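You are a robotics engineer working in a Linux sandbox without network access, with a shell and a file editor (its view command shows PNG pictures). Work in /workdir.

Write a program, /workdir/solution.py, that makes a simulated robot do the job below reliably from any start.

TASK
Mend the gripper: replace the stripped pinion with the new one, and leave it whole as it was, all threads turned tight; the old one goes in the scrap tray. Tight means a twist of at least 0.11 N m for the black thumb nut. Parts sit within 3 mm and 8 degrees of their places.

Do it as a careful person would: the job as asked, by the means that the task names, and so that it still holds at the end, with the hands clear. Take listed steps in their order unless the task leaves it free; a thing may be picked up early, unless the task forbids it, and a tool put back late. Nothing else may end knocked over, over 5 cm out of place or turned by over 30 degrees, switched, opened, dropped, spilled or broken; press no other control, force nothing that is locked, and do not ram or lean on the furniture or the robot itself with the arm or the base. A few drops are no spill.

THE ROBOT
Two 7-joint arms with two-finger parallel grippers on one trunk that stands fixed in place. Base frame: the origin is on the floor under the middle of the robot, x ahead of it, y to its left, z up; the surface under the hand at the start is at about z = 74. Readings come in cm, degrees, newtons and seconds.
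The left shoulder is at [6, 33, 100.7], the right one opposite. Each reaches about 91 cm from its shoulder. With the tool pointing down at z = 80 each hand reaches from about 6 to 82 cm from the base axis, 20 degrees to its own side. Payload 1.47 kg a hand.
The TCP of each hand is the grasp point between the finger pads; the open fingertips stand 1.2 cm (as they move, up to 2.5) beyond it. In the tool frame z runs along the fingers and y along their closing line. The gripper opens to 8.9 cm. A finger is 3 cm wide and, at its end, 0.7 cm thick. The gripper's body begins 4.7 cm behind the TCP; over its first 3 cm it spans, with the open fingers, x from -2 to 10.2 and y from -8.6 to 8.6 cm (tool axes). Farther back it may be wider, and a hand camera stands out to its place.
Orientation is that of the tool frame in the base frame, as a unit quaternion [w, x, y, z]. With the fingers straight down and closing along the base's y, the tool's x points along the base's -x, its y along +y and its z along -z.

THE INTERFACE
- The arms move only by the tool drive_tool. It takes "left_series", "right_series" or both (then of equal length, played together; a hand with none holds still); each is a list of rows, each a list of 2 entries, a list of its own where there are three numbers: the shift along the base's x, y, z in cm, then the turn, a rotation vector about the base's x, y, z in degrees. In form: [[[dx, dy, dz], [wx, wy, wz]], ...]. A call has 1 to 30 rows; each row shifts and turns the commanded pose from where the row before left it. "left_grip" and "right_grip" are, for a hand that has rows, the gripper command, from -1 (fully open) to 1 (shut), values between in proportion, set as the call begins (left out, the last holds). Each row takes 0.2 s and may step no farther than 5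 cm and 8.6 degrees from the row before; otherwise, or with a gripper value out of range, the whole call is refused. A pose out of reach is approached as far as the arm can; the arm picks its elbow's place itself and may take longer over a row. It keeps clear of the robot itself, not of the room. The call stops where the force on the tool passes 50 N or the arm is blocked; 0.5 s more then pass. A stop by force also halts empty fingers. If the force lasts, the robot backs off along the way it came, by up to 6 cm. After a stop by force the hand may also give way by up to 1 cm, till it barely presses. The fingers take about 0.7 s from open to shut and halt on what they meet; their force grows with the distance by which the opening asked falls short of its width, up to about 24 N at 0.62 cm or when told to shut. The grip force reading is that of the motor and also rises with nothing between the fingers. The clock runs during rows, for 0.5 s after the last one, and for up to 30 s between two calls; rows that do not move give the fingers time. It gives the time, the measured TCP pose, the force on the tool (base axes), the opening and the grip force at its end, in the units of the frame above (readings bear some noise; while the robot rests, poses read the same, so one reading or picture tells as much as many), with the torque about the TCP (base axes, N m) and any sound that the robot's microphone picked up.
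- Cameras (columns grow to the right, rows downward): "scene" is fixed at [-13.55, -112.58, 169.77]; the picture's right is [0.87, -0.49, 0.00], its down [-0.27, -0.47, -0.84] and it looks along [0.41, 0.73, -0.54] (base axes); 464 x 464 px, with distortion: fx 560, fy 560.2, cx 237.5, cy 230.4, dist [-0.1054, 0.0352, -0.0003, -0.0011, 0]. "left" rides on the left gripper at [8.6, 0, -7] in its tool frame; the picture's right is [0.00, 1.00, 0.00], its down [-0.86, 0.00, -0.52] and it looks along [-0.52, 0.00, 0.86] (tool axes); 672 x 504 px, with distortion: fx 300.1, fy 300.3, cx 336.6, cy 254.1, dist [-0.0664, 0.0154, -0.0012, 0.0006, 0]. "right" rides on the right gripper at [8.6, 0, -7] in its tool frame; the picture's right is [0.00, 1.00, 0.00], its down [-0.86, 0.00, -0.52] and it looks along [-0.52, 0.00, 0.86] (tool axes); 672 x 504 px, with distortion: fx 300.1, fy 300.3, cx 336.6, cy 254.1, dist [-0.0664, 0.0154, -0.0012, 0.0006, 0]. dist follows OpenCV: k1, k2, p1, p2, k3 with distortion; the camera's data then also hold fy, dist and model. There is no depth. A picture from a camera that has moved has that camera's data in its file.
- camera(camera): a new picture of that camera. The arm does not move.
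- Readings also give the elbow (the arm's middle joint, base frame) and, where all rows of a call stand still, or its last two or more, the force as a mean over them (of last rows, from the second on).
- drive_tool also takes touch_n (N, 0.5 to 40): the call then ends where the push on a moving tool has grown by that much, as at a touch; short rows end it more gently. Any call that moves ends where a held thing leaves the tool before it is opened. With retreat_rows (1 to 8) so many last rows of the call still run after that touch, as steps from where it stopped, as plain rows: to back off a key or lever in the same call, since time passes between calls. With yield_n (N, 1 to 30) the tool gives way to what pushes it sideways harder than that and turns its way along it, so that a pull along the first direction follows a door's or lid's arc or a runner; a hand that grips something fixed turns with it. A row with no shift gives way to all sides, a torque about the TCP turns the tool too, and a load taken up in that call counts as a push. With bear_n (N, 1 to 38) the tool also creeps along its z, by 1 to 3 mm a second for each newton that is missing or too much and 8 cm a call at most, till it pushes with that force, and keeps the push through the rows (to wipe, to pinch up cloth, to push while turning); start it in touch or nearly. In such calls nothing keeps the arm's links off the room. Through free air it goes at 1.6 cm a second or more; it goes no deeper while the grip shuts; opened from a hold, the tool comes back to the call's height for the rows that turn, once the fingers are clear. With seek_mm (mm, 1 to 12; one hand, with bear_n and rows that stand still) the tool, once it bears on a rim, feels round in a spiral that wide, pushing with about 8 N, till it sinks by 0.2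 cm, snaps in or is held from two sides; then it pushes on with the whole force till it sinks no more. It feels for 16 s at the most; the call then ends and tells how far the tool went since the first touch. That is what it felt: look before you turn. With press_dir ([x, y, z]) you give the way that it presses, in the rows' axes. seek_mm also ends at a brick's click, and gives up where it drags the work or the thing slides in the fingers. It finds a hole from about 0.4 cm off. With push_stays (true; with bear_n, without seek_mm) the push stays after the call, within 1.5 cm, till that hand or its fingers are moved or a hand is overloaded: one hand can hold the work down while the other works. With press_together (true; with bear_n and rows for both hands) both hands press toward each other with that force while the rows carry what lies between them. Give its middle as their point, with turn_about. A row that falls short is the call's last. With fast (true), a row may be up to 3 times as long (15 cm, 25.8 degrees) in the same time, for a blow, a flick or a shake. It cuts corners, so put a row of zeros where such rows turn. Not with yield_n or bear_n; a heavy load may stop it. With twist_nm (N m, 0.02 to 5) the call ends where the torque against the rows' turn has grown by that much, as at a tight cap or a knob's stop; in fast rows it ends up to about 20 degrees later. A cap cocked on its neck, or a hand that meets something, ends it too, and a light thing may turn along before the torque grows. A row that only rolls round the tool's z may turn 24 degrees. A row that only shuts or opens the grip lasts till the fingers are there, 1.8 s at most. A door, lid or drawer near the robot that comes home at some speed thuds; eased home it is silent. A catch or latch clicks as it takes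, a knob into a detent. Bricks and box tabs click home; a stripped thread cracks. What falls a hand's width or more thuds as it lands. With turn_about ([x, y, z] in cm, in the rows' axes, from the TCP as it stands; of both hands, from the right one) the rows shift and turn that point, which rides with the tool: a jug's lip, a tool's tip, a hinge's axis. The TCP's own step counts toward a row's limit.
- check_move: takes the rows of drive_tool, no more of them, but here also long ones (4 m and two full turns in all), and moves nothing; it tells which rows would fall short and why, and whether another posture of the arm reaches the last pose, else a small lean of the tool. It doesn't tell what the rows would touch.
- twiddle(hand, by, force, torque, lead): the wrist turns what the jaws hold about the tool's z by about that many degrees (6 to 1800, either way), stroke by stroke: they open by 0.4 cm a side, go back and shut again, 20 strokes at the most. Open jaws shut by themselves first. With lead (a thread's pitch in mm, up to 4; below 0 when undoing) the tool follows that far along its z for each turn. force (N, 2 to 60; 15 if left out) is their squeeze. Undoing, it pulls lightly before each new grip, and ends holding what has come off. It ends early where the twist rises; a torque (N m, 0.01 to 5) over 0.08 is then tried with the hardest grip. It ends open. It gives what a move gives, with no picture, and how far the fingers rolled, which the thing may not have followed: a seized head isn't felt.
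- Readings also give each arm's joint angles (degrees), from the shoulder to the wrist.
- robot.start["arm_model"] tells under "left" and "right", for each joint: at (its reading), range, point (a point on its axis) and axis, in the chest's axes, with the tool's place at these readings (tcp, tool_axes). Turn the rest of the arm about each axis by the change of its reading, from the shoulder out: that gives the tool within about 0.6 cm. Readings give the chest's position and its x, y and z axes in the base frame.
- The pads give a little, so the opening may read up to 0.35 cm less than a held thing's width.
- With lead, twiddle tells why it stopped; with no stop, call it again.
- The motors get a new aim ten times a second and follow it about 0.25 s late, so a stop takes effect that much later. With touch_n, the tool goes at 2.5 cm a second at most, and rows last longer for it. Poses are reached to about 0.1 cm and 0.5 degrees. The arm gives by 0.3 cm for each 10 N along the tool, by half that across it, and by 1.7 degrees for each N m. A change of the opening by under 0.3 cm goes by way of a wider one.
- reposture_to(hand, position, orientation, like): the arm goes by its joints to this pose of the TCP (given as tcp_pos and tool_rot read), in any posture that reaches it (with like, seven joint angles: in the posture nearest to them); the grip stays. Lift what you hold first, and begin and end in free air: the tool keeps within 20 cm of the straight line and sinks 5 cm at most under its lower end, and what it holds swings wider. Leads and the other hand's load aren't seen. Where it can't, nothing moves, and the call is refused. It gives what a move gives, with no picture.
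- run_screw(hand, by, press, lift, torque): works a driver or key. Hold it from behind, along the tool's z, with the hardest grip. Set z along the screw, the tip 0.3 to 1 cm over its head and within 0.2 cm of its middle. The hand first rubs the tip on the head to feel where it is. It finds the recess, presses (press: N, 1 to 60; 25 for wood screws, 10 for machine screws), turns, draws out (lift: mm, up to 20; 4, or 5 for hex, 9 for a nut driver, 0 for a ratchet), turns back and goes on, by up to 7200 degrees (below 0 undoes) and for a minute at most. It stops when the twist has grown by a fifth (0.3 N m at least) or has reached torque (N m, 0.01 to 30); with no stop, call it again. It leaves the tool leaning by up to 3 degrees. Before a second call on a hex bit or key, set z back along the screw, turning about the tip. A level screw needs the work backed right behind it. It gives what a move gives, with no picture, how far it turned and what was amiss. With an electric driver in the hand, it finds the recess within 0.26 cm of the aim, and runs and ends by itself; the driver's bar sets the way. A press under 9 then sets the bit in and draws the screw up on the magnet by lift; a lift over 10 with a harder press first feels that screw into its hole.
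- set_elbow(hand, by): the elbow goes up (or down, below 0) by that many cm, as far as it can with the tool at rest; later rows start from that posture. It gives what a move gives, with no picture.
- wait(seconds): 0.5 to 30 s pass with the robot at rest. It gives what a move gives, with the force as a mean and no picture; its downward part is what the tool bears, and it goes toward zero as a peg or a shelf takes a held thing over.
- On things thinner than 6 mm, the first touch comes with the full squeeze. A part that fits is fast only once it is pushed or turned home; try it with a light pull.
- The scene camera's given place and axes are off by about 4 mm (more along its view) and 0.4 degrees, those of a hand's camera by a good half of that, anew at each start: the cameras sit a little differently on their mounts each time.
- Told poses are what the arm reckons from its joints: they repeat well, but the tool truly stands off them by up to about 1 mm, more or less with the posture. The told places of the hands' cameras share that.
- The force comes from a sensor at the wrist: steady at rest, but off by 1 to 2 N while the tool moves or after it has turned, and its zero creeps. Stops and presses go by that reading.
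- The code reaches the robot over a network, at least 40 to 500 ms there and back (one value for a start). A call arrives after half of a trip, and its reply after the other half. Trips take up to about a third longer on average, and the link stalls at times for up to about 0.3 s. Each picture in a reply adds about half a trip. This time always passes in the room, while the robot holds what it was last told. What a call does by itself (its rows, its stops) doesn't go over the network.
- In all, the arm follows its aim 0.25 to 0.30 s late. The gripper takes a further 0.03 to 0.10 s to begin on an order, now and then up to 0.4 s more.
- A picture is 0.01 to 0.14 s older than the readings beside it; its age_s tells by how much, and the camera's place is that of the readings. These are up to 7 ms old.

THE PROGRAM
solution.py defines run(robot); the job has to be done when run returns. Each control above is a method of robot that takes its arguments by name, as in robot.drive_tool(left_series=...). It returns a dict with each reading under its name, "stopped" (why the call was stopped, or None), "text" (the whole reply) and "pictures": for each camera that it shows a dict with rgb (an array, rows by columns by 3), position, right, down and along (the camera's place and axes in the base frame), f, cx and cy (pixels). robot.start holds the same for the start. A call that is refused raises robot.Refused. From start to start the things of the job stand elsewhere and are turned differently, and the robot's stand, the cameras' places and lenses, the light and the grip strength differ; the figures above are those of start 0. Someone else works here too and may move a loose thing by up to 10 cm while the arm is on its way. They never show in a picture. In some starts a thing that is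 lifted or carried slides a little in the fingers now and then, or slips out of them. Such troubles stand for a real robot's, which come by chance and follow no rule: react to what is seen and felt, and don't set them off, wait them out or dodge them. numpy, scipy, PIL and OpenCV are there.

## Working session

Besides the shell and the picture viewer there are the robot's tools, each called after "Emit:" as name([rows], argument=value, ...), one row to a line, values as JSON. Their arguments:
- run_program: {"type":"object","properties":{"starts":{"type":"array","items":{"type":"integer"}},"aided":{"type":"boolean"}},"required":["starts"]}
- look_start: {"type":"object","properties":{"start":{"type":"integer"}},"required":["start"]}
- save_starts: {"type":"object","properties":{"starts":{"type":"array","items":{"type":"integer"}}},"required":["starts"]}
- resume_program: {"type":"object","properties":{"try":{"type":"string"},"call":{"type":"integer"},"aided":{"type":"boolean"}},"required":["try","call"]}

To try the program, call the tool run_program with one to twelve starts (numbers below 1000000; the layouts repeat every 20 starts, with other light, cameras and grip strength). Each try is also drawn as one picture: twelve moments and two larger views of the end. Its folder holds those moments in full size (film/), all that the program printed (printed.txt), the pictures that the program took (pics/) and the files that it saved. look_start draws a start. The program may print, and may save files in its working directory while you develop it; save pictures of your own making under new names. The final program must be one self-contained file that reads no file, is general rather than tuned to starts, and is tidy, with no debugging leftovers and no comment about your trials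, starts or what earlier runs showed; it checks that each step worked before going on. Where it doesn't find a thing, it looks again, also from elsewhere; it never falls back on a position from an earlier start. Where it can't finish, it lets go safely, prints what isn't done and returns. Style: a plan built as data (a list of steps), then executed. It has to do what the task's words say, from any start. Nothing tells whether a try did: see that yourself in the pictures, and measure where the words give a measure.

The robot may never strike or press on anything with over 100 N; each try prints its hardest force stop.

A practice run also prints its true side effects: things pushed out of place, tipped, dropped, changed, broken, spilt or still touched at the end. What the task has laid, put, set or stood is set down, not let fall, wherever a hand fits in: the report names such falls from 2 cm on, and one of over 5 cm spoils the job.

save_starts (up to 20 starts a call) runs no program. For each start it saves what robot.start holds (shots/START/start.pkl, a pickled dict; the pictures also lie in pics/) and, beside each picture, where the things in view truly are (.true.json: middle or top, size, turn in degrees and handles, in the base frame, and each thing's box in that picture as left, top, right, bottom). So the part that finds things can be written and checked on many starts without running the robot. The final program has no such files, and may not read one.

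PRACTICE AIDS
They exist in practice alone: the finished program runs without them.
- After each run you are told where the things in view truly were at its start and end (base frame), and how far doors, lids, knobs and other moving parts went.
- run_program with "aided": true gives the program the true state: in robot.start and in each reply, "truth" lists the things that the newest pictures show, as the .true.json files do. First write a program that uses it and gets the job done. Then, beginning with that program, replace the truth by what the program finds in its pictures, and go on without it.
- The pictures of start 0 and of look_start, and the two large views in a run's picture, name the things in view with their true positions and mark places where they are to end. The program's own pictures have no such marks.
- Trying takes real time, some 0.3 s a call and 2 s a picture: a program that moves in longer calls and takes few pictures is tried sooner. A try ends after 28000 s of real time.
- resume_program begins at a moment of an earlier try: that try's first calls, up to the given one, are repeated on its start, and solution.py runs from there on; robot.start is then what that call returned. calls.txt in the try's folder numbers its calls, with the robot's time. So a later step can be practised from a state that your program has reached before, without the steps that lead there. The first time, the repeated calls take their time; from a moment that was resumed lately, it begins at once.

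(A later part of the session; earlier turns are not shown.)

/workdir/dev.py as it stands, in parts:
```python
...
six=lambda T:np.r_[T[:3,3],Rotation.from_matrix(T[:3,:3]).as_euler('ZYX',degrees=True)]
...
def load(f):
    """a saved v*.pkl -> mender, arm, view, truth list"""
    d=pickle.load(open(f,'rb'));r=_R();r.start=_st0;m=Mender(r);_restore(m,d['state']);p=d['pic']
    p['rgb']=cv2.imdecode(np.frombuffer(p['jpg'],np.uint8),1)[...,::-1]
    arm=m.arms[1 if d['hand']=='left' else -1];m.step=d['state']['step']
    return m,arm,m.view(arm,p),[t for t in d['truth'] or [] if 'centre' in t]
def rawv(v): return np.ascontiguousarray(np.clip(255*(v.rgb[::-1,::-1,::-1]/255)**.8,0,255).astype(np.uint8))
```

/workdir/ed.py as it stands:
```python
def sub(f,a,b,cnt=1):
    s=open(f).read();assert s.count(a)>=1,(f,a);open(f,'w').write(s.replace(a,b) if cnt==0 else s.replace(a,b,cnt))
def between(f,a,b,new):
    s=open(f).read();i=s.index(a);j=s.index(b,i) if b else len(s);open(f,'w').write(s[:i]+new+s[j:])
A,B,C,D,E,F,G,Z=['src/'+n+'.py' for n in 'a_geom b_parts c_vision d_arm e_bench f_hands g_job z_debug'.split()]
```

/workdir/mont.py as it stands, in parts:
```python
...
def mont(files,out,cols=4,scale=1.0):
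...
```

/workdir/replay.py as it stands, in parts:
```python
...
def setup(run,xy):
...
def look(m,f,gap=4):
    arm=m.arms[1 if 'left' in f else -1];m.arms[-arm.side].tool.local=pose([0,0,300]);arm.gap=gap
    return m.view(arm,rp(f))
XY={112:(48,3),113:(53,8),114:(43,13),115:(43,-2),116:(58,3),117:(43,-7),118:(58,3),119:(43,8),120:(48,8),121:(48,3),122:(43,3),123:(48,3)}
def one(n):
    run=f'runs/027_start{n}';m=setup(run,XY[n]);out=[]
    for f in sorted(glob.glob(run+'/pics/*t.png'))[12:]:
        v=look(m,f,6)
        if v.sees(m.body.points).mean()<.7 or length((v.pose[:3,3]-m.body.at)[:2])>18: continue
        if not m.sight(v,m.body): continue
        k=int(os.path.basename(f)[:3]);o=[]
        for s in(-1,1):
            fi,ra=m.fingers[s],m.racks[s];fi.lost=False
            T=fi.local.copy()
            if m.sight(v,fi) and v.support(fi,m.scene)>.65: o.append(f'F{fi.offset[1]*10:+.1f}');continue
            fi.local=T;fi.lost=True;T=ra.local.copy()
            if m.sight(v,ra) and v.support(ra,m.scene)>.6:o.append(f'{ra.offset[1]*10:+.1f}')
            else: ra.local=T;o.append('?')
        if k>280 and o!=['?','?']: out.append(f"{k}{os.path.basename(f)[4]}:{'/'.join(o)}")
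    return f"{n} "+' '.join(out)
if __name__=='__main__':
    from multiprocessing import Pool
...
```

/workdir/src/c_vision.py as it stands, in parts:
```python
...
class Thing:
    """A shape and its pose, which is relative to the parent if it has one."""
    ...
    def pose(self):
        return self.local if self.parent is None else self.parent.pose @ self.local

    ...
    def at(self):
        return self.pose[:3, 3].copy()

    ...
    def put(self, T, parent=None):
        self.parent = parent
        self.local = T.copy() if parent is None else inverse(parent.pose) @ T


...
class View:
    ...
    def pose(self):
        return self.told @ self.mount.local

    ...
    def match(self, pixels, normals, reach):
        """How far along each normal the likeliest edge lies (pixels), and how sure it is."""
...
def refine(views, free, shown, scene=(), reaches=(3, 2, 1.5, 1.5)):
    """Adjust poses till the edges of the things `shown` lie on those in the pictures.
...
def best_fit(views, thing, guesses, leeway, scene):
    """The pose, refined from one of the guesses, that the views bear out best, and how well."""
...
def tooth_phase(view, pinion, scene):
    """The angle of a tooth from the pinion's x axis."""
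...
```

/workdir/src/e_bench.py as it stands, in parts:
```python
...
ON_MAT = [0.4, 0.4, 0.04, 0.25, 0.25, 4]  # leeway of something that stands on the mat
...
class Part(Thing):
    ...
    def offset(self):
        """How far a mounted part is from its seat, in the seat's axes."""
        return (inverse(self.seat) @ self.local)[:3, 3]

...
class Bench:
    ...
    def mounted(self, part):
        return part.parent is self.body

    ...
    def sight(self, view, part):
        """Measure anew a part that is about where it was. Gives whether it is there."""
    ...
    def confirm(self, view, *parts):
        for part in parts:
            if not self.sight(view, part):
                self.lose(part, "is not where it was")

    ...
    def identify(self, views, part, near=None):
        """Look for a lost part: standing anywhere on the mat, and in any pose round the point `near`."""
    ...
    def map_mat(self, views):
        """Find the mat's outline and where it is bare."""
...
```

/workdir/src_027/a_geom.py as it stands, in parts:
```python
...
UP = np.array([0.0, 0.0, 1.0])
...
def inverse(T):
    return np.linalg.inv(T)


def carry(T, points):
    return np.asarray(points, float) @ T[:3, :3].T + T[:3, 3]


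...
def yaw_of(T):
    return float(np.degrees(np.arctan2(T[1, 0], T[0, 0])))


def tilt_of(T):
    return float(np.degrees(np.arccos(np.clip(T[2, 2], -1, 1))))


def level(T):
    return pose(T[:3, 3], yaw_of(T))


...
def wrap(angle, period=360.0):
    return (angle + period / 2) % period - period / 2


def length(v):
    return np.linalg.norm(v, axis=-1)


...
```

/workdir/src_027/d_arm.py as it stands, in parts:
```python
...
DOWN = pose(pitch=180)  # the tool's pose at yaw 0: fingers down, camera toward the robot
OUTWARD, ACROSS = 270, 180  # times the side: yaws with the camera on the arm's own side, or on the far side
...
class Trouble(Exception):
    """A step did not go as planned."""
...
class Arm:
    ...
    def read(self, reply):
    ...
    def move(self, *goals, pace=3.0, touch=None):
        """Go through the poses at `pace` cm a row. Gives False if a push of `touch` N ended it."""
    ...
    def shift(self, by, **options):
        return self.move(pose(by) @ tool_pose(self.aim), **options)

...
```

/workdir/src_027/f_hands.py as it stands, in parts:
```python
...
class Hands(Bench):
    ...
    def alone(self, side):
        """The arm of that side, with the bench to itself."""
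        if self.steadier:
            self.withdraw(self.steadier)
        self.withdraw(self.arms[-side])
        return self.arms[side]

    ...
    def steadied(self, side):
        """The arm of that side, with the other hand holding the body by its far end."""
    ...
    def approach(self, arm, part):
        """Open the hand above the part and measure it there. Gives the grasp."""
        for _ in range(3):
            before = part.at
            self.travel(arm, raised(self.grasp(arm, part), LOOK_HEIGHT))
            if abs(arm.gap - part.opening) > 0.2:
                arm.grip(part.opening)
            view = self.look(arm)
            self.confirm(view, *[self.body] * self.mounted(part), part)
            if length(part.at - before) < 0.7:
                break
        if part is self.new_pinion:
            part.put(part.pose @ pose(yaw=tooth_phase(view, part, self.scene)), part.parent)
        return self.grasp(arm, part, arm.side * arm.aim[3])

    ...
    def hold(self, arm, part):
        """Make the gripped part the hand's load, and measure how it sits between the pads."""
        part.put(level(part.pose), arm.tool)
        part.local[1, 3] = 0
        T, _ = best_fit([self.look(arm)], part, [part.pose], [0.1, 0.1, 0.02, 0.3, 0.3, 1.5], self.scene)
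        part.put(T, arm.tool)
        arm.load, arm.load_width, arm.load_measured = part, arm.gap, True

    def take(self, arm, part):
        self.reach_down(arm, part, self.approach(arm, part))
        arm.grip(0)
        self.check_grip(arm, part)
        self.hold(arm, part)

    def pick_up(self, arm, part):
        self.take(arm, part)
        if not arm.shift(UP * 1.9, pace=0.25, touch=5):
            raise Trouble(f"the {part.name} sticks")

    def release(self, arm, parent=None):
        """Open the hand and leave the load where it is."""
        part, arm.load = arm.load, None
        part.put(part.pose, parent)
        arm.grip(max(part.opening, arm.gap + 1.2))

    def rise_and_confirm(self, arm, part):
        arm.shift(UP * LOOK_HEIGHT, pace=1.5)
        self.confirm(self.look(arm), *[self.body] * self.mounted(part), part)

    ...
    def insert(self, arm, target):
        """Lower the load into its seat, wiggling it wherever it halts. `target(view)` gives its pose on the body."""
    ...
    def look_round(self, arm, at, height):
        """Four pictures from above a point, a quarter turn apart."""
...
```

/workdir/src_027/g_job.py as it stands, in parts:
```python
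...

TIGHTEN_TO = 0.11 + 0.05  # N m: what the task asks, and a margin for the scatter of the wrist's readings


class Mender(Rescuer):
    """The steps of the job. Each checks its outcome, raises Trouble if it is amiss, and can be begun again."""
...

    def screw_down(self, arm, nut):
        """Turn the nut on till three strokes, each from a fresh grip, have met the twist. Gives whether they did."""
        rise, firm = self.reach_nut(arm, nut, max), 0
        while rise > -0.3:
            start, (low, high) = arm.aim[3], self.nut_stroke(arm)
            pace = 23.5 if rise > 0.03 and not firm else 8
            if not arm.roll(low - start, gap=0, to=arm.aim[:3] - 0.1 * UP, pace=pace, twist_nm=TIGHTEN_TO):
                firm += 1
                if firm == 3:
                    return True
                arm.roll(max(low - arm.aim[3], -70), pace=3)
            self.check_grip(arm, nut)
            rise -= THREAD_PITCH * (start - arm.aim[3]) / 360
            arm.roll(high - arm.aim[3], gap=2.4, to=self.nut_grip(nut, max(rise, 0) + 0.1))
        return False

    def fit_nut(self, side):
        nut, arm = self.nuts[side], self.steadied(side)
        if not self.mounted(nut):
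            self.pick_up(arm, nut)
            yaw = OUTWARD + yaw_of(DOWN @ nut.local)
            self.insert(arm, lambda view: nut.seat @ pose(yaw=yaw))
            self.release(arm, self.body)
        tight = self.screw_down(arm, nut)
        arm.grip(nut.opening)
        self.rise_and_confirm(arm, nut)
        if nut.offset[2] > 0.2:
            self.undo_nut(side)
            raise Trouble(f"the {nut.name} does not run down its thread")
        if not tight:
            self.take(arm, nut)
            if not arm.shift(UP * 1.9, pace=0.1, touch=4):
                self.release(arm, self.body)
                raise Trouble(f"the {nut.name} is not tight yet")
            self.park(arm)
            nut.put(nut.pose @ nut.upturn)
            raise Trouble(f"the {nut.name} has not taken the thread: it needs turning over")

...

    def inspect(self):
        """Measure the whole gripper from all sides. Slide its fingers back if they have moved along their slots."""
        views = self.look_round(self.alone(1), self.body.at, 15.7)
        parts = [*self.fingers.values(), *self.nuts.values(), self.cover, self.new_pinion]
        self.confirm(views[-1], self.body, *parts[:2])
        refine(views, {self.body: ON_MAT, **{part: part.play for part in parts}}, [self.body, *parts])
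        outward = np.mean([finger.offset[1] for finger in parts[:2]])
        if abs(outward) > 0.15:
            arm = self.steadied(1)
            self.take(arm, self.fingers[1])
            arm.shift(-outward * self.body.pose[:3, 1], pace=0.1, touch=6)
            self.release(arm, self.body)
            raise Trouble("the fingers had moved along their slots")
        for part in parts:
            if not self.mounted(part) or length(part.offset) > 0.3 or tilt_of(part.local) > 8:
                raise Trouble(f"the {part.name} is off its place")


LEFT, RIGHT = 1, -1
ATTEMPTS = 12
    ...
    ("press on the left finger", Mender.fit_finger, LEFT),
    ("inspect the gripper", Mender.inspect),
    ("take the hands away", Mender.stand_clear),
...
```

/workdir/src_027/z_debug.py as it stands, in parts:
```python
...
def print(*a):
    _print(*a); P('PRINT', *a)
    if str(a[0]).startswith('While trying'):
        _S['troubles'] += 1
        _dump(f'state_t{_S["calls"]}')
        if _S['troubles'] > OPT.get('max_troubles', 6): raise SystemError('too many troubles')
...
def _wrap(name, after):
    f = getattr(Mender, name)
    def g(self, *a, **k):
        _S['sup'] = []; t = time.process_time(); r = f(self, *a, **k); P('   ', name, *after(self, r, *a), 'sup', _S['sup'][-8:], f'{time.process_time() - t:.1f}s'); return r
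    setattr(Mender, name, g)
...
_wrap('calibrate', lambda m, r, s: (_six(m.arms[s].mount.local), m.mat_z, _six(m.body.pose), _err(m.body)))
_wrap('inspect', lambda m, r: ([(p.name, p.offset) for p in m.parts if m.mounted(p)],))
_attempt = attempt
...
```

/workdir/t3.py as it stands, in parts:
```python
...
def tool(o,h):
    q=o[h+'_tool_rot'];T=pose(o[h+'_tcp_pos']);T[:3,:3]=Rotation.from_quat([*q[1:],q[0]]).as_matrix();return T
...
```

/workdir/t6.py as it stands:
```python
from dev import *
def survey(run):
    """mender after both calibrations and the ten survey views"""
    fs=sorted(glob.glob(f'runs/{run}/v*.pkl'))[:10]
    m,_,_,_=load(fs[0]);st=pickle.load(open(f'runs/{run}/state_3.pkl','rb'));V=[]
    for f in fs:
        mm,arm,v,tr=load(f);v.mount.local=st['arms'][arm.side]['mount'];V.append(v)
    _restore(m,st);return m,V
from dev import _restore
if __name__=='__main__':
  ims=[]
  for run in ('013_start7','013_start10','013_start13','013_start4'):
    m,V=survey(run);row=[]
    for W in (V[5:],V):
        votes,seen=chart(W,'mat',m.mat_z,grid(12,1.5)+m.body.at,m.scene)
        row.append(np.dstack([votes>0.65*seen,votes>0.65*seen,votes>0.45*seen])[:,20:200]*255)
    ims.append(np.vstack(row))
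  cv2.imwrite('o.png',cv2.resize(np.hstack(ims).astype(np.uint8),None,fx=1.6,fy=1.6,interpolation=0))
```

View /tmp/a.png

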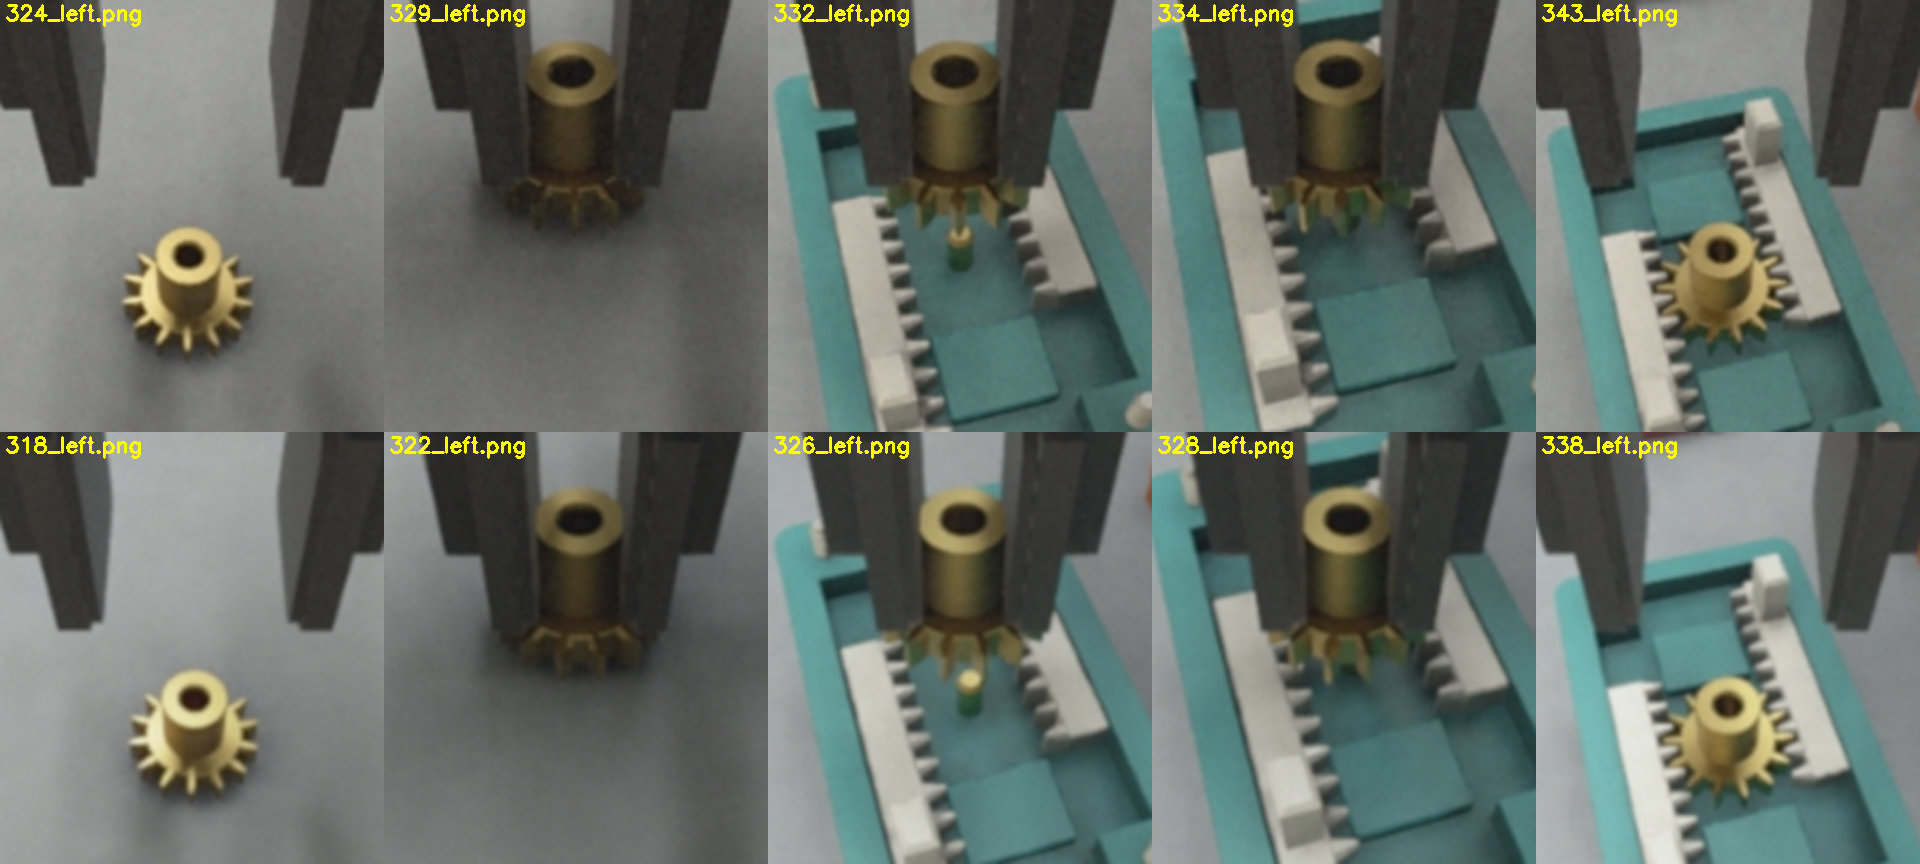

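```bash
cd /workdir && cat > phase2.py <<'EOF'
__n=__name__;__name__='x'
exec(open('replay.py').read())
__name__=__n
P0={112:(48.3,29.1,-52),113:(63.5,2.3,154),114:(47.1,34.1,76),115:(48.5,19.7,-106),116:(65.9,-1.8,82),117:(32,-7.1,117),118:(67.1,.3,-56),119:(46.2,31.6,-123),120:(55.7,26.4,147),121:(42.2,17.2,171),122:(34.4,9.7,-76),123:(49.4,15,60)}
tooth=360/14
def two(n):
    run=f'runs/027_start{n}';m=setup(run,XY[n]);p=m.new_pinion;p.lost=False;p.put(pose([*P0[n][:2],74.78]))
    for q in [m.cover,m.old_pinion,*m.nuts.values(),*m.fingers.values()]: q.lost=True
    fs=[f for f in sorted(glob.glob(run+'/pics/*t.png')) if 295<int(os.path.basename(f)[:3])<350]
    out=f'{n} true {wrap(P0[n][2]+tooth/2,tooth):.1f}'
    for i,f in enumerate(fs):
        v=look(m,f,3);arm=m.arms[1 if 'left' in f else -1]
        if length((arm.tool.at-p.at)[:2])<1.5 and arm.tool.at[2]>82: break
    else: return out+' moved'
    ok=m.sight(v,p);p.put(p.pose@pose(yaw=tooth_phase(v,p,m.scene)));out+=f' seen {wrap(yaw_of(p.pose),tooth):.1f}'
    v=look(m,fs[i+1],1.5);p.put(level(p.pose),arm.tool);out+=f' dy {p.local[1,3]:.2f}';p.local[1,3]=0
    T,_=best_fit([v],p,[p.pose],[.1,.1,.02,.3,.3,1.5],m.scene);out+=f' holdturn {wrap(yaw_of(T)-yaw_of(p.pose)):.1f} loc {(inverse(arm.tool.pose)@T)[:2,3]}';p.put(T,arm.tool)
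    out+=f' inhand {tooth_phase(v,p,[]):.1f}'
    for k in (2,3):
        v=look(m,fs[i+k],1.5);out+=f' {tooth_phase(v,p,[]):.1f}'
        v.blockers.append(Thing('l',p.shape,p.pose));m.sight(v,m.body)
    out+=f' rel {wrap(yaw_of(p.pose)-yaw_of(m.body.pose),tooth):.1f} xy {carry(inverse(m.body.pose),p.at)[:2]} calls {int(os.path.basename(fs[i+4])[:3])-int(os.path.basename(fs[i+3])[:3])}'
    return out
if __name__=='__main__':
    from multiprocessing import Pool
    for l in Pool(6).map(two,XY): print(l)
EOF
OMP_NUM_THREADS=1 timeout 550 python3 phase2.py; grep -c "mesh evenly" runs/0{15,23,24,25,26}_start*/printed.txt | grep -v ":0"
```

```text
multiprocessing.pool.RemoteTraceback: 
"""
Traceback (most recent call last):
  File "/workdir/phase2.py", line 22, in two
    out+=f' rel {wrap(yaw_of(p.pose)-yaw_of(m.body.pose),tooth):.1f} xy {carry(inverse(m.body.pose),p.at)[:2]} calls {int(os.path.basename(fs[i+4])[:3])-int(os.path.basename(fs[i+3])[:3])}'
                                                                                                                                           ~~^^^^^
IndexError: list index out of range
"""

The above exception was the direct cause of the following exception:

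Traceback (most recent call last):
  File "/workdir/phase2.py", line 26, in <module>
    for l in Pool(6).map(two,XY): print(l)
             ~~~~~~~~~~~^^^^^^^^
IndexError: list index out of range
```

```bash
cd /workdir && sed -i 's/<350\]/<380]/' phase2.py && OMP_NUM_THREADS=1 timeout 550 python3 phase2.py 2>&1 | tail -14; for r in runs/024_start*; do sed -n '/STEP 10/,/STEP 11/p' $r/log.txt | grep -E "touch_n': 2.5|bear_n" | sed -E 's/.*-> \[[^,]*, [^,]*, ([0-9.]*)\].*/\1/' | tr '\n' ' '; echo " <- $r"; done
```

```text
112 true 12.3 seen 12.1 dy -0.05 holdturn 0.0 loc [-0.12 -0.02] inhand 0.8 -1.5 -2.7 rel -1.4 xy [-0.01  0.12] calls 6
113 true 12.6 seen -12.8 dy -0.11 holdturn 0.1 loc [-0.19 -0.03] inhand 5.5 3.6 2.8 rel -1.3 xy [-0.05  0.14] calls 9
114 true 11.7 seen 11.5 dy -0.06 holdturn -0.0 loc [-0.06  0.04] inhand 1.7 0.3 0.5 rel 0.7 xy [0.18 0.03] calls 9
115 true 9.7 seen 10.9 dy -0.12 holdturn -0.0 loc [-0.   -0.06] inhand 9.9 8.6 9.6 rel -1.8 xy [0.14 0.  ] calls 10
116 true -8.0 seen -7.7 dy -0.21 holdturn 0.0 loc [ 0.1  -0.01] inhand -5.7 -5.9 -5.0 rel 0.5 xy [ 0.04 -0.09] calls 7
117 true 1.3 seen 1.8 dy -0.11 holdturn 0.0 loc [ 0.06 -0.07] inhand 0.1 0.1 -0.0 rel -0.8 xy [0.07 0.08] calls 7
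118 true 8.3 seen 8.8 dy -0.03 holdturn -0.0 loc [-0.16 -0.04] inhand -0.7 -5.9 -7.1 rel -0.2 xy [-0.1  0.1] calls 6
119 true -7.3 seen -7.6 dy 0.04 holdturn -0.0 loc [-0.1  -0.08] inhand 1.2 -0.5 0.2 rel 2.3 xy [-0.14  0.17] calls 7
120 true 5.6 seen 7.3 dy -0.06 holdturn -0.0 loc [ 0.   -0.02] inhand -1.5 -3.7 -3.4 rel 1.4 xy [ 0.09 -0.01] calls 8
121 true 3.9 seen 4.0 dy -0.01 holdturn -0.0 loc [ 0.02 -0.04] inhand -1.9 -2.2 -2.2 rel -4.7 xy [ 0.04 -0.04] calls 7
122 true -11.7 seen -11.9 dy -0.07 holdturn 0.0 loc [-0.11  0.02] inhand 2.2 1.0 0.3 rel -1.5 xy [ 0.11 -0.01] calls 7
123 true -4.3 seen -3.7 dy 0.05 holdturn -0.0 loc [-0.13  0.01] inhand 3.3 3.1 1.3 rel -2.6 xy [-0.13  0.12] calls 9
82.75  <- runs/024_start100
83.45 82.64  <- runs/024_start101
83.83 83.56 82.72  <- runs/024_start102
82.67  <- runs/024_start103
83.84 83.47 82.75  <- runs/024_start104
83.69 83.0 82.66  <- runs/024_start105
83.87 83.72 83.47 83.47 82.88  <- runs/024_start106
83.75 82.71  <- runs/024_start107
83.86 83.05  <- runs/024_start108
83.62 83.5 82.98  <- runs/024_start109
83.7 82.7  <- runs/024_start110
83.75 83.47 83.47 82.83  <- runs/024_start111
```

```bash
cd /workdir && OMP_NUM_THREADS=1 python3 - <<'EOF'
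exec(open('dev.py').read())
import re
tooth=360/14;A=[]
for run in sorted(glob.glob('runs/0[12][0-9]_start*')):
    if run[5:8] not in('015','023','025','026','021','022') or not os.path.exists(run+'/log.txt'): continue
    L=open(run+'/log.txt').read().splitlines()
    for i,l in enumerate(L):
        if 'hold new pinion' in l:
            k=int(re.match(r'#(\d+)',L[i-1])[1])
            try: m,arm,v,T=load(f'{run}/v{k:04d}.pkl')
            except Exception as e: print(run,e);continue
            t=[x for x in T if x['name']=='new pinion']
            if not t: continue
            p=m.new_pinion
            U,_=best_fit([v],p,[p.pose],[.1,.1,.02,.3,.3,1.5],m.scene);p.put(U,arm.tool)
            true=wrap(t[0]['yaw']+tooth/2-yaw_of(p.pose),tooth);d=tooth_phase(v,p,[])
            print(run[5:],k,f'z {p.at[2]:.1f} true roll {true:.1f} inhand {d:.1f}');A.append((true,d))
A=np.array(A);print(len(A),'rms before',np.sqrt(np.mean(A[:,0]**2)),'after',[np.sqrt(np.mean((A[:,0]-k*A[:,1])**2)).round(2) for k in(.5,.7,1)])
EOF
```

```text
015_start1 282 z 74.8 true roll -0.5 inhand -0.7
015_start12 279 z 74.8 true roll -0.5 inhand -1.3
015_start14 265 z 74.8 true roll -0.4 inhand -1.4
015_start15 264 z 74.8 true roll -0.5 inhand -2.4
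015_start16 276 z 74.8 true roll 9.0 inhand -12.4
015_start17 319 z 74.8 true roll -1.6 inhand -1.2
015_start18 280 z 74.9 true roll -0.2 inhand -0.3
015_start19 273 z 74.8 true roll 1.0 inhand -1.8
015_start3 302 z 74.8 true roll 1.1 inhand 1.5
015_start5 278 z 74.8 true roll -1.0 inhand 0.2
015_start6 263 z 74.8 true roll -6.9 inhand -6.0
015_start8 271 z 74.8 true roll -0.7 inhand 0.5
023_start40 285 z 74.8 true roll -0.9 inhand 0.4
023_start42 276 z 74.8 true roll -3.1 inhand -3.4
023_start47 303 z 74.8 true roll 4.4 inhand 6.8
023_start47 328 z 74.8 true roll 0.5 inhand 2.9
023_start49 285 z 74.8 true roll -0.5 inhand -0.1
023_start50 285 z 74.8 true roll -0.3 inhand 2.0
023_start51 286 z 74.8 true roll -0.1 inhand 5.3
023_start53 285 z 74.8 true roll -0.3 inhand 1.3
023_start56 279 z 74.9 true roll 6.7 inhand 7.3
026_start41 367 z 74.8 true roll -9.4 inhand -11.4
026_start52 344 z 74.8 true roll -0.1 inhand 0.7
23 rms before 3.6109064846471983 after [np.float64(3.56), np.float64(3.94), np.float64(4.8)]
```

```bash
cd /workdir && python3 - <<'EOF'
from ed import *
sub(F,'''        T, _ = best_fit([self.look(arm)], part, [part.pose], [0.1, 0.1, 0.02, 0.3, 0.3, 1.5], self.scene)
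        part.put(T, arm.tool)
''','''        view = self.look(arm)
        T, _ = best_fit([view], part, [part.pose], [0.1, 0.1, 0.02, 0.3, 0.3, 1.5], self.scene)
        part.put(T, arm.tool)
        if part is self.new_pinion:  # the pads may have rolled it; few teeth show now, so the last look still counts
            part.put(T @ pose(yaw=0.75 * tooth_phase(view, part, ())), arm.tool)
''')
sub(G,'''    def screw_down(self, arm, nut):
''','''    def start_nut(self, arm, nut):
        """Set the nut on its stud and give it a first turn, so that the thread holds it when the hand lets go."""
        self.pick_up(arm, nut)
        yaw = OUTWARD + FIRST_TURN * (arm.side < 0) + yaw_of(DOWN @ nut.local)
        self.insert(arm, lambda view: nut.seat @ pose(yaw=yaw))
        arm.move(nut.pose @ pose(UP * -0.1, -FIRST_TURN) @ inverse(nut.local))
        self.release(arm, self.body)

    def screw_down(self, arm, nut):
''')
sub(G,'''            self.pick_up(arm, nut)
            yaw = OUTWARD + yaw_of(DOWN @ nut.local)
            self.insert(arm, lambda view: nut.seat @ pose(yaw=yaw))
            self.release(arm, self.body)
''','''            self.start_nut(arm, nut)
''')
sub(G,'''scatter of the wrist's readings
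''','''scatter of the wrist's readings
FIRST_TURN = 45  # degrees; the right hand begins that far from its outward yaw, as its wrist has little travel beyond
''')
s=open(G).read()
a=s.index('    def inspect(self):');b=s.index('LEFT, RIGHT = 1, -1')
s=s[:a]+'''    def survey(self):
        """Measure the whole gripper from all sides. Gives the parts that were put on."""
        views = self.look_round(self.alone(1), self.body.at, 15.7)
        parts = [*self.fingers.values(), *self.nuts.values(), self.cover, self.new_pinion]
        self.confirm(views[-1], self.body, *self.fingers.values())
        refine(views, {self.body: ON_MAT, **{part: part.play for part in parts}}, [self.body, *parts])
        return parts

    def centre_fingers(self):
        """Slide back each finger that has moved along its slot. The gears have play, so each needs its own push."""
        for _ in range(4):
            self.survey()
            finger = max(self.fingers.values(), key=lambda finger: abs(finger.offset[1]))
            back = -finger.offset[1] * (self.body.pose @ finger.seat)[:3, 1]
            if length(back) < 0.15:
                return
            arm = self.steadied(finger.side)
            self.take(arm, finger)
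            arm.shift(back, pace=0.1, touch=6)
            self.release(arm, self.body)
            self.rise_and_confirm(arm, finger)
        raise Trouble("the fingers do not stay in their places")

    def inspect(self):
        for part in self.survey():
            if not self.mounted(part) or length(part.offset) > 0.3 or tilt_of(part.local) > 8:
                raise Trouble(f"the {part.name} is off its place")


'''+s[b:]
s=s.replace('''    ("inspect the gripper"''','''    ("centre the fingers in their slots", Mender.centre_fingers),
    ("inspect the gripper"''')
open(G,'w').write(s)
sub(Z,"_wrap('inspect',","_wrap('survey',")
EOF
cat mock.py | head -70; cat build.py; cat stage.py | head -50
```

```text
from t6 import *
import dev
from dev import _st0
class Mock:
    class Refused(Exception): pass
    def __init__(s,m): s.m=m;s.start=_st0;s.T={a.name:tool_pose(a.aim) for a in m.arms.values()};s.yaw={a.name:a.aim[3] for a in m.arms.values()};s.g={a.name:a.gap for a in m.arms.values()};s.n=0
    def rep(s,stop=None,tz=0,txt=''):
        o=dict(stopped=stop,text=txt)
        for a in s.m.arms.values():
            h=a.name;T=s.T[h];q=Rotation.from_matrix(T[:3,:3]).as_quat()
            o.update({h+'_tcp_pos':T[:3,3].copy(),h+'_tool_rot':[q[3],*q[:3]],h+'_joint angles':[0]*6+[a.side*(s.yaw[h]-a.middle_yaw(T[:3,3]))],h+'_finger_gap':s.g[h],h+'_torque':[0,0,tz]})
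        return o
    def check_move(s,**k): assert len(list(k.values())[0])<=30;return dict(text='every row is in reach')
    def reposture_to(s,**k): return s.rep()
    def drive_tool(s,**k):
        h='left' if 'left_series' in k else 'right';a=s.m.arms[1 if h=='left' else -1];s.n+=1
        if h+'_grip' in k:
            s.g[h]=(1-k[h+'_grip'])*4.45
            if s.g[h]==0: s.g[h]=7 if s.m.steadier is a else s.want.width
        assert len(k[h+'_series'])<=30
        for d,w in k[h+'_series']:
            assert length(d)<=5 and (length(w)<=8.6 or (length(w)<=24 and not length(d))),(d,w)
            s.T[h]=framed(Rotation.from_rotvec(w,degrees=True).as_matrix()@s.T[h][:3,:3],s.T[h][:3,3]+d);s.yaw[h]+=wrap(yaw_of(s.T[h]@DOWN)-s.yaw[h])
        if 'twist_nm' in k and np.random.rand()<.2: return s.rep('as asked')
        return s.rep(None,.2*(s.g[h]<2),'heard: snap')
def mock(run):
    m,V=survey(run);m.map_mat(V[5:]);r=Mock(m);m.robot=r
    for a in m.arms.values(): a.robot=r
    m.look=lambda arm:V[5]
    def sight(v,p):
        if hasattr(p,'width'): r.want=p
        if m.mounted(p): p.local=p.seat.copy()
        return True
    m.sight=sight
    def ident(v,p,at=None): p.lost=False;p.put(pose([*p.at[:2],m.mat_z],yaw_of(p.pose)));return True
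    m.identify=ident
    return m,r
dev.best_fit=lambda v,p,g,*a:(g[0],1);dev.refine=lambda *a,**k:None
if __name__=="__main__":
  for run in sys.argv[1:]:
    m,r=mock(run);pp=m.parking_place;o=[]
    def pp2(a):
        t=time.time();T=pp(a);o.append((a.load.name[:9],*(six(T)[[0,1,3]]-[*m.body.at[:2],0]).round().astype(int).tolist(),round(time.time()-t,1)));return T
    m.parking_place=pp2
    print(run,all(attempt(m,*s) for s in PLAN[4:]),r.n,o)
"""build.py [final] [state=path.pkl] [stop=N] [max_troubles=N] [pre=code] [extra=file]"""
import sys,glob,base64,zlib
src=''.join(open(f).read() for f in sorted(glob.glob('src/[a-y]_*.py')))
if 'final' not in sys.argv:
    o=dict(a.split('=',1) for a in sys.argv[1:]);o={k:int(v) if v.isdigit() else v for k,v in o.items()}
    st=base64.b64encode(zlib.compress(open(o.pop('state'),'rb').read())) if 'state' in o else None
    src+=f'\n\nOPT={o!r}\nSTATE={st!r}\n'+open('src/z_debug.py').read()+(open(o['extra']).read() if 'extra' in o else '')
compile(src,'solution.py','exec');open('solution.py','w').write(src);print(len(src.splitlines()),'lines')

def lay(m, part, k):
    if _S.get('laid') == k: return
    _S['laid'] = k; rng = _S['rng']
    arm = m.alone(part.side or m.nearer(part.at)); m.approach(arm, part)
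    C = [(me + rng.uniform(0, 1.5), T, w) for me, T, w in m.pinches(part) if arm.reaches(T) and arm.coordinates(T)[4] < -20 and w < 2
         and (part.kind != 'finger' or k % 2 or (pose(pitch=55) @ DOWN @ inverse(T) @ part.pose)[2, 1] < -.5)]
    for _, T, w in sorted(C, key=lambda c: -c[0]):
        way = [raised(T @ pose(UP * -3), 6), T @ pose(UP * -3), T]
        if all(m.clears(U, w + 1.4, .2) for U in way) and arm.can_pass(way[0], T): break
    else: return P('STAGE no pinch')
    arm.grip(w + 1.4); m.travel(arm, way[0]); arm.move(*way[1:], pace=.5, touch=5); arm.grip(0)
    part.put(part.pose, arm.tool); arm.load, arm.load_width = part, arm.gap; arm.shift(UP * 5, pace=1)
    tool = pose(pitch=55) @ DOWN
    low = min(carry(tool @ part.local, part.shape.corners)[:, 2].min(), carry(tool, hand_shape(arm.gap).corners)[:, 2].min() - .05)
    st = pose(-np.r_[carry(tool @ part.local, part.shape.middle)[:2], low]) @ tool
    for i in range(3000):
        r = (6 + part.shape.radius if k % 2 else 12) + i / 400; at = m.body.at + [rng.uniform(-r, r), rng.uniform(-r - 2, r + 2), 0]; G = pose(at, rng.uniform(0, 360)) @ st
        if arm.reaches(G) and m.room(arm, [G, raised(G, 3), raised(G, 7)], 4) > .5 and length((at - m.body.at)[:2] - [-3.5, 17]) > 8 and arm.can_pass(raised(tool_pose(arm.aim), 8), raised(G, 14), G): break
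    m.travel(arm, raised(G, 5)); arm.move(raised(G, .5), pace=.5, touch=4); arm.move(raised(G, -.3), pace=.1, touch=2)
    m.release(arm); arm.shift(UP * 6, pace=1); P('STAGED', part.name, k, at - m.body.at, tilt_of(part.pose))
    m.lose(part, 'was laid on its side')
def askew(m, k):
    if _S.get('laid') == k: return
    _S['laid'] = k; part = m.cover
    arm = m.alone(part.side); m.pick_up(arm, part)
    x, y, turn = ((-2.6, 2.2, 35), (4.2, -1, 5), (.3, 7, 10), (-1, -6.6, 20), (-4.3, -1.5, 12))[k]
    G = m.body.pose @ part.seat @ pose([x, y, 0], turn * _S['rng'].choice([-1, 1])) @ inverse(part.local)
    m.travel(arm, raised(G, 4)); arm.move(G, pace=.15, touch=2); m.release(arm); arm.shift(UP * 6, pace=1); P('STAGED cover', k)
    m.lose(part, 'was laid askew')
def out(m):
    if m.mounted(m.old_pinion):
        arm = m.alone(m.nearer(m.tray.at)); m.pick_up(arm, m.old_pinion); m.park(arm)
def misplace(m, part, k):
    if _S.get('laid') == k: return
    _S['laid'] = k; rng = _S['rng']; m.stand_clear(); a = rng.uniform(0, 7); r = rng.uniform(4, 10)
    part.put(part.pose @ pose([r * np.cos(a), r * np.sin(a), 0], rng.uniform(-20, 20))); P('STAGED belief', part.name, _six(part.pose))
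CASES = {(39.13, 24.68, 109.17): 'finger 1', (43.41, 15.93, 102.13): 'finger 1', (38.88, 25.09, 105.37): 'finger -1', (36.9, 13.05, 110.02): 'finger -1', (34.93, 17.84, 110.27): 'nut 1', (36.26, 28.73, 110.72): 'nut -1', (41.23, 20.84, 104.58): 'cover 1', (35.61, 16.48, 109.04): 'cover 1', (39.75, 23.71, 107.65): 'cover -1', (42.97, 31.68, 100.89): 'cover -1', (40.21, 22.91, 106.63): 'moved 1', (44.59, 27.36, 100.87): 'moved -1'}
_run2 = run
def run(robot):
    seed = int(np.asarray(robot.start['pictures']['left']['rgb']).sum()); _S['rng'] = np.random.default_rng(seed)
    kind, side = ([c for at, c in CASES.items() if length(np.subtract(at, robot.start['left_tcp_pos'])) < .1] + ['full 1'])[0].split(); P('CASE', kind, side); _print('CASE', kind, side)
    if kind == 'full': return _run2(robot)
    side = int(side); r = side < 0
    get = dict(finger=lambda m: m.fingers[side], nut=lambda m: m.nuts[side], pinion=lambda m: m.new_pinion, old=lambda m: m.old_pinion).get(kind)
    lays = lambda n: [(f'lay {k}', lambda m, k: lay(m, get(m), k), k) for k in range(n)]
    new = PLAN[:4] + dict(finger=[PLAN[4 + r]] + lays(4) + [PLAN[15 - r]], nut=[PLAN[4 + r], PLAN[7 - r]] + lays(2)[seed // 7 % 2:][:1] + [PLAN[12 + r]], pinion=lays(4),
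                          old=PLAN[4:9] + [('out', out)] + lays(2)[1:] + [PLAN[9]],
                          cover=PLAN[4:9] + [(f'lay {k}', askew, k) for k in ((0, 2, 1) if side > 0 else (3, 4, 1))] + [PLAN[11]],
                          moved=PLAN[4:5 + r] + [('lay 0', lambda m: misplace(m, m.body, 0))] + PLAN[5 + r:9] + [('lay 1', lambda m: misplace(m, m.tray, 1)), PLAN[9], ('lay 2', lambda m: misplace(m, m.body, 2)), PLAN[10], ('lay 3', lambda m: misplace(m, m.body, 3)), PLAN[11]])[kind] + PLAN[-1:]
```

```bash
cd /workdir && cat > r118.py <<'EOF'
__name__='x'
exec(open('replay.py').read())
run='runs/027_start118';m=setup(run,XY[118])
V=[look(m,f,8.88) for f in sorted(glob.glob(run+'/pics/*_left.png'))[1:6]]
m.map_mat(V);m.identify(V,m.tray)
m.new_pinion.put(m.body.pose@m.new_pinion.seat,m.body);m.new_pinion.lost=False
m.old_pinion.put(pose([56.5,-19.8,75.2]),m.tray)
for f in m.fingers.values(): f.put(pose([0,0,0]));f.lost=True
n=m.nuts[-1];n.lost=True
V=[look(m,f'{run}/pics/{k}_right.png',8.88) for k in (480,482,484,486)]
print(m.sight(V[0],m.body),six(m.body.pose))
for f in m.fingers.values(): print(m.identify(V,f),six(f.pose))
w=m.weigh;R=[]
def w2(*a):
    r=w(*a);R.append((round(r[0],2),carry(r[1],n.shape.middle)-m.body.at,round(tilt_of(r[1]))));return r
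m.weigh=w2
def go(V):
    R.clear();n.put(m.body.pose@n.seat,m.body);n.lost=True
    print(m.identify(V,n,n.at),n.at-m.body.at,tilt_of(n.pose))
    for r in sorted(R,key=lambda r:-r[0])[:12]: print('  ',*r)
go(V)
V2=[look(m,f'{run}/pics/{k}_left.png',8.88) for k in (507,509,512,514)];go(V2)
V3=[look(m,f'{run}/pics/{k}_left.png',8.88) for k in (516,518,520,522)];go(V3)
mont([rawv(v) for v in V+V2+V3],'/tmp/a.png',4,.7)
EOF
python3 r118.py
```

```text
True [58.78  3.1  74.77 -1.23 -0.01 -0.04]
True [ 47.39  10.86  74.83 -90.26   0.25   0.21]
True [  47.59   -4.37   74.81 -178.61    0.13    0.22]
True [0.05 0.   5.43] 2.547290831633619
   0.88 [ 0.03 -0.01  6.03] 3
   0.87 [ 0.03 -0.01  6.02] 2
   0.86 [ 0.03 -0.02  6.03] 2
   0.81 [-0.06 -0.1   5.99] 8
   0.8 [ 0.  -0.1  6. ] 7
   0.79 [-0.13 -0.15  5.96] 16
   0.7 [-0.01  0.22  5.89] 19
   0.69 [  3.15 -11.36   0.64] 0
   0.69 [  3.15 -11.36   0.64] 0
   0.69 [  3.15 -11.36   0.65] 2
   0.69 [  3.15 -11.36   0.66] 1
   0.63 [  3.16 -11.39   0.59] 176
True [ 0.12 -0.1   5.36] 5.134060527176566
   0.91 [ 0.09 -0.06  5.95] 5
   0.9 [ 0.06 -0.08  5.96] 5
   0.9 [ 0.07 -0.07  5.96] 5
   0.86 [0.09 0.01 5.96] 3
   0.86 [0.09 0.01 5.96] 3
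   0.86 [0.1  0.01 5.96] 4
   0.84 [0.09 0.01 5.96] 4
   0.84 [0.08 0.01 5.97] 3
   0.51 [  3.14 -11.25   0.61] 2
   0.51 [  3.14 -11.25   0.61] 2
   0.51 [  3.14 -11.25   0.61] 2
   0.5 [  3.13 -11.25   0.62] 0
True [  3.13 -11.27   0.02] 0.06677190178455743
   0.67 [  3.13 -11.27   0.61] 0
   0.67 [  3.13 -11.27   0.61] 0
   0.67 [  3.13 -11.27   0.62] 1
   0.66 [  3.12 -11.27   0.62] 1
   0.63 [  3.17 -11.43   0.1 ] 143
   0.59 [  3.17 -11.16   0.43] 148
   0.53 [  3.23 -11.39   0.11] 143
   0.43 [  3.25 -11.33   0.14] 143
   0.4 [-3.54  2.83  0.9 ] 90
   0.33 [-3.36  1.53  0.5 ] 90
   0.27 [  3.07 -11.23   0.71] 90
   0.2 [  3.03 -11.19   0.78] 90
```

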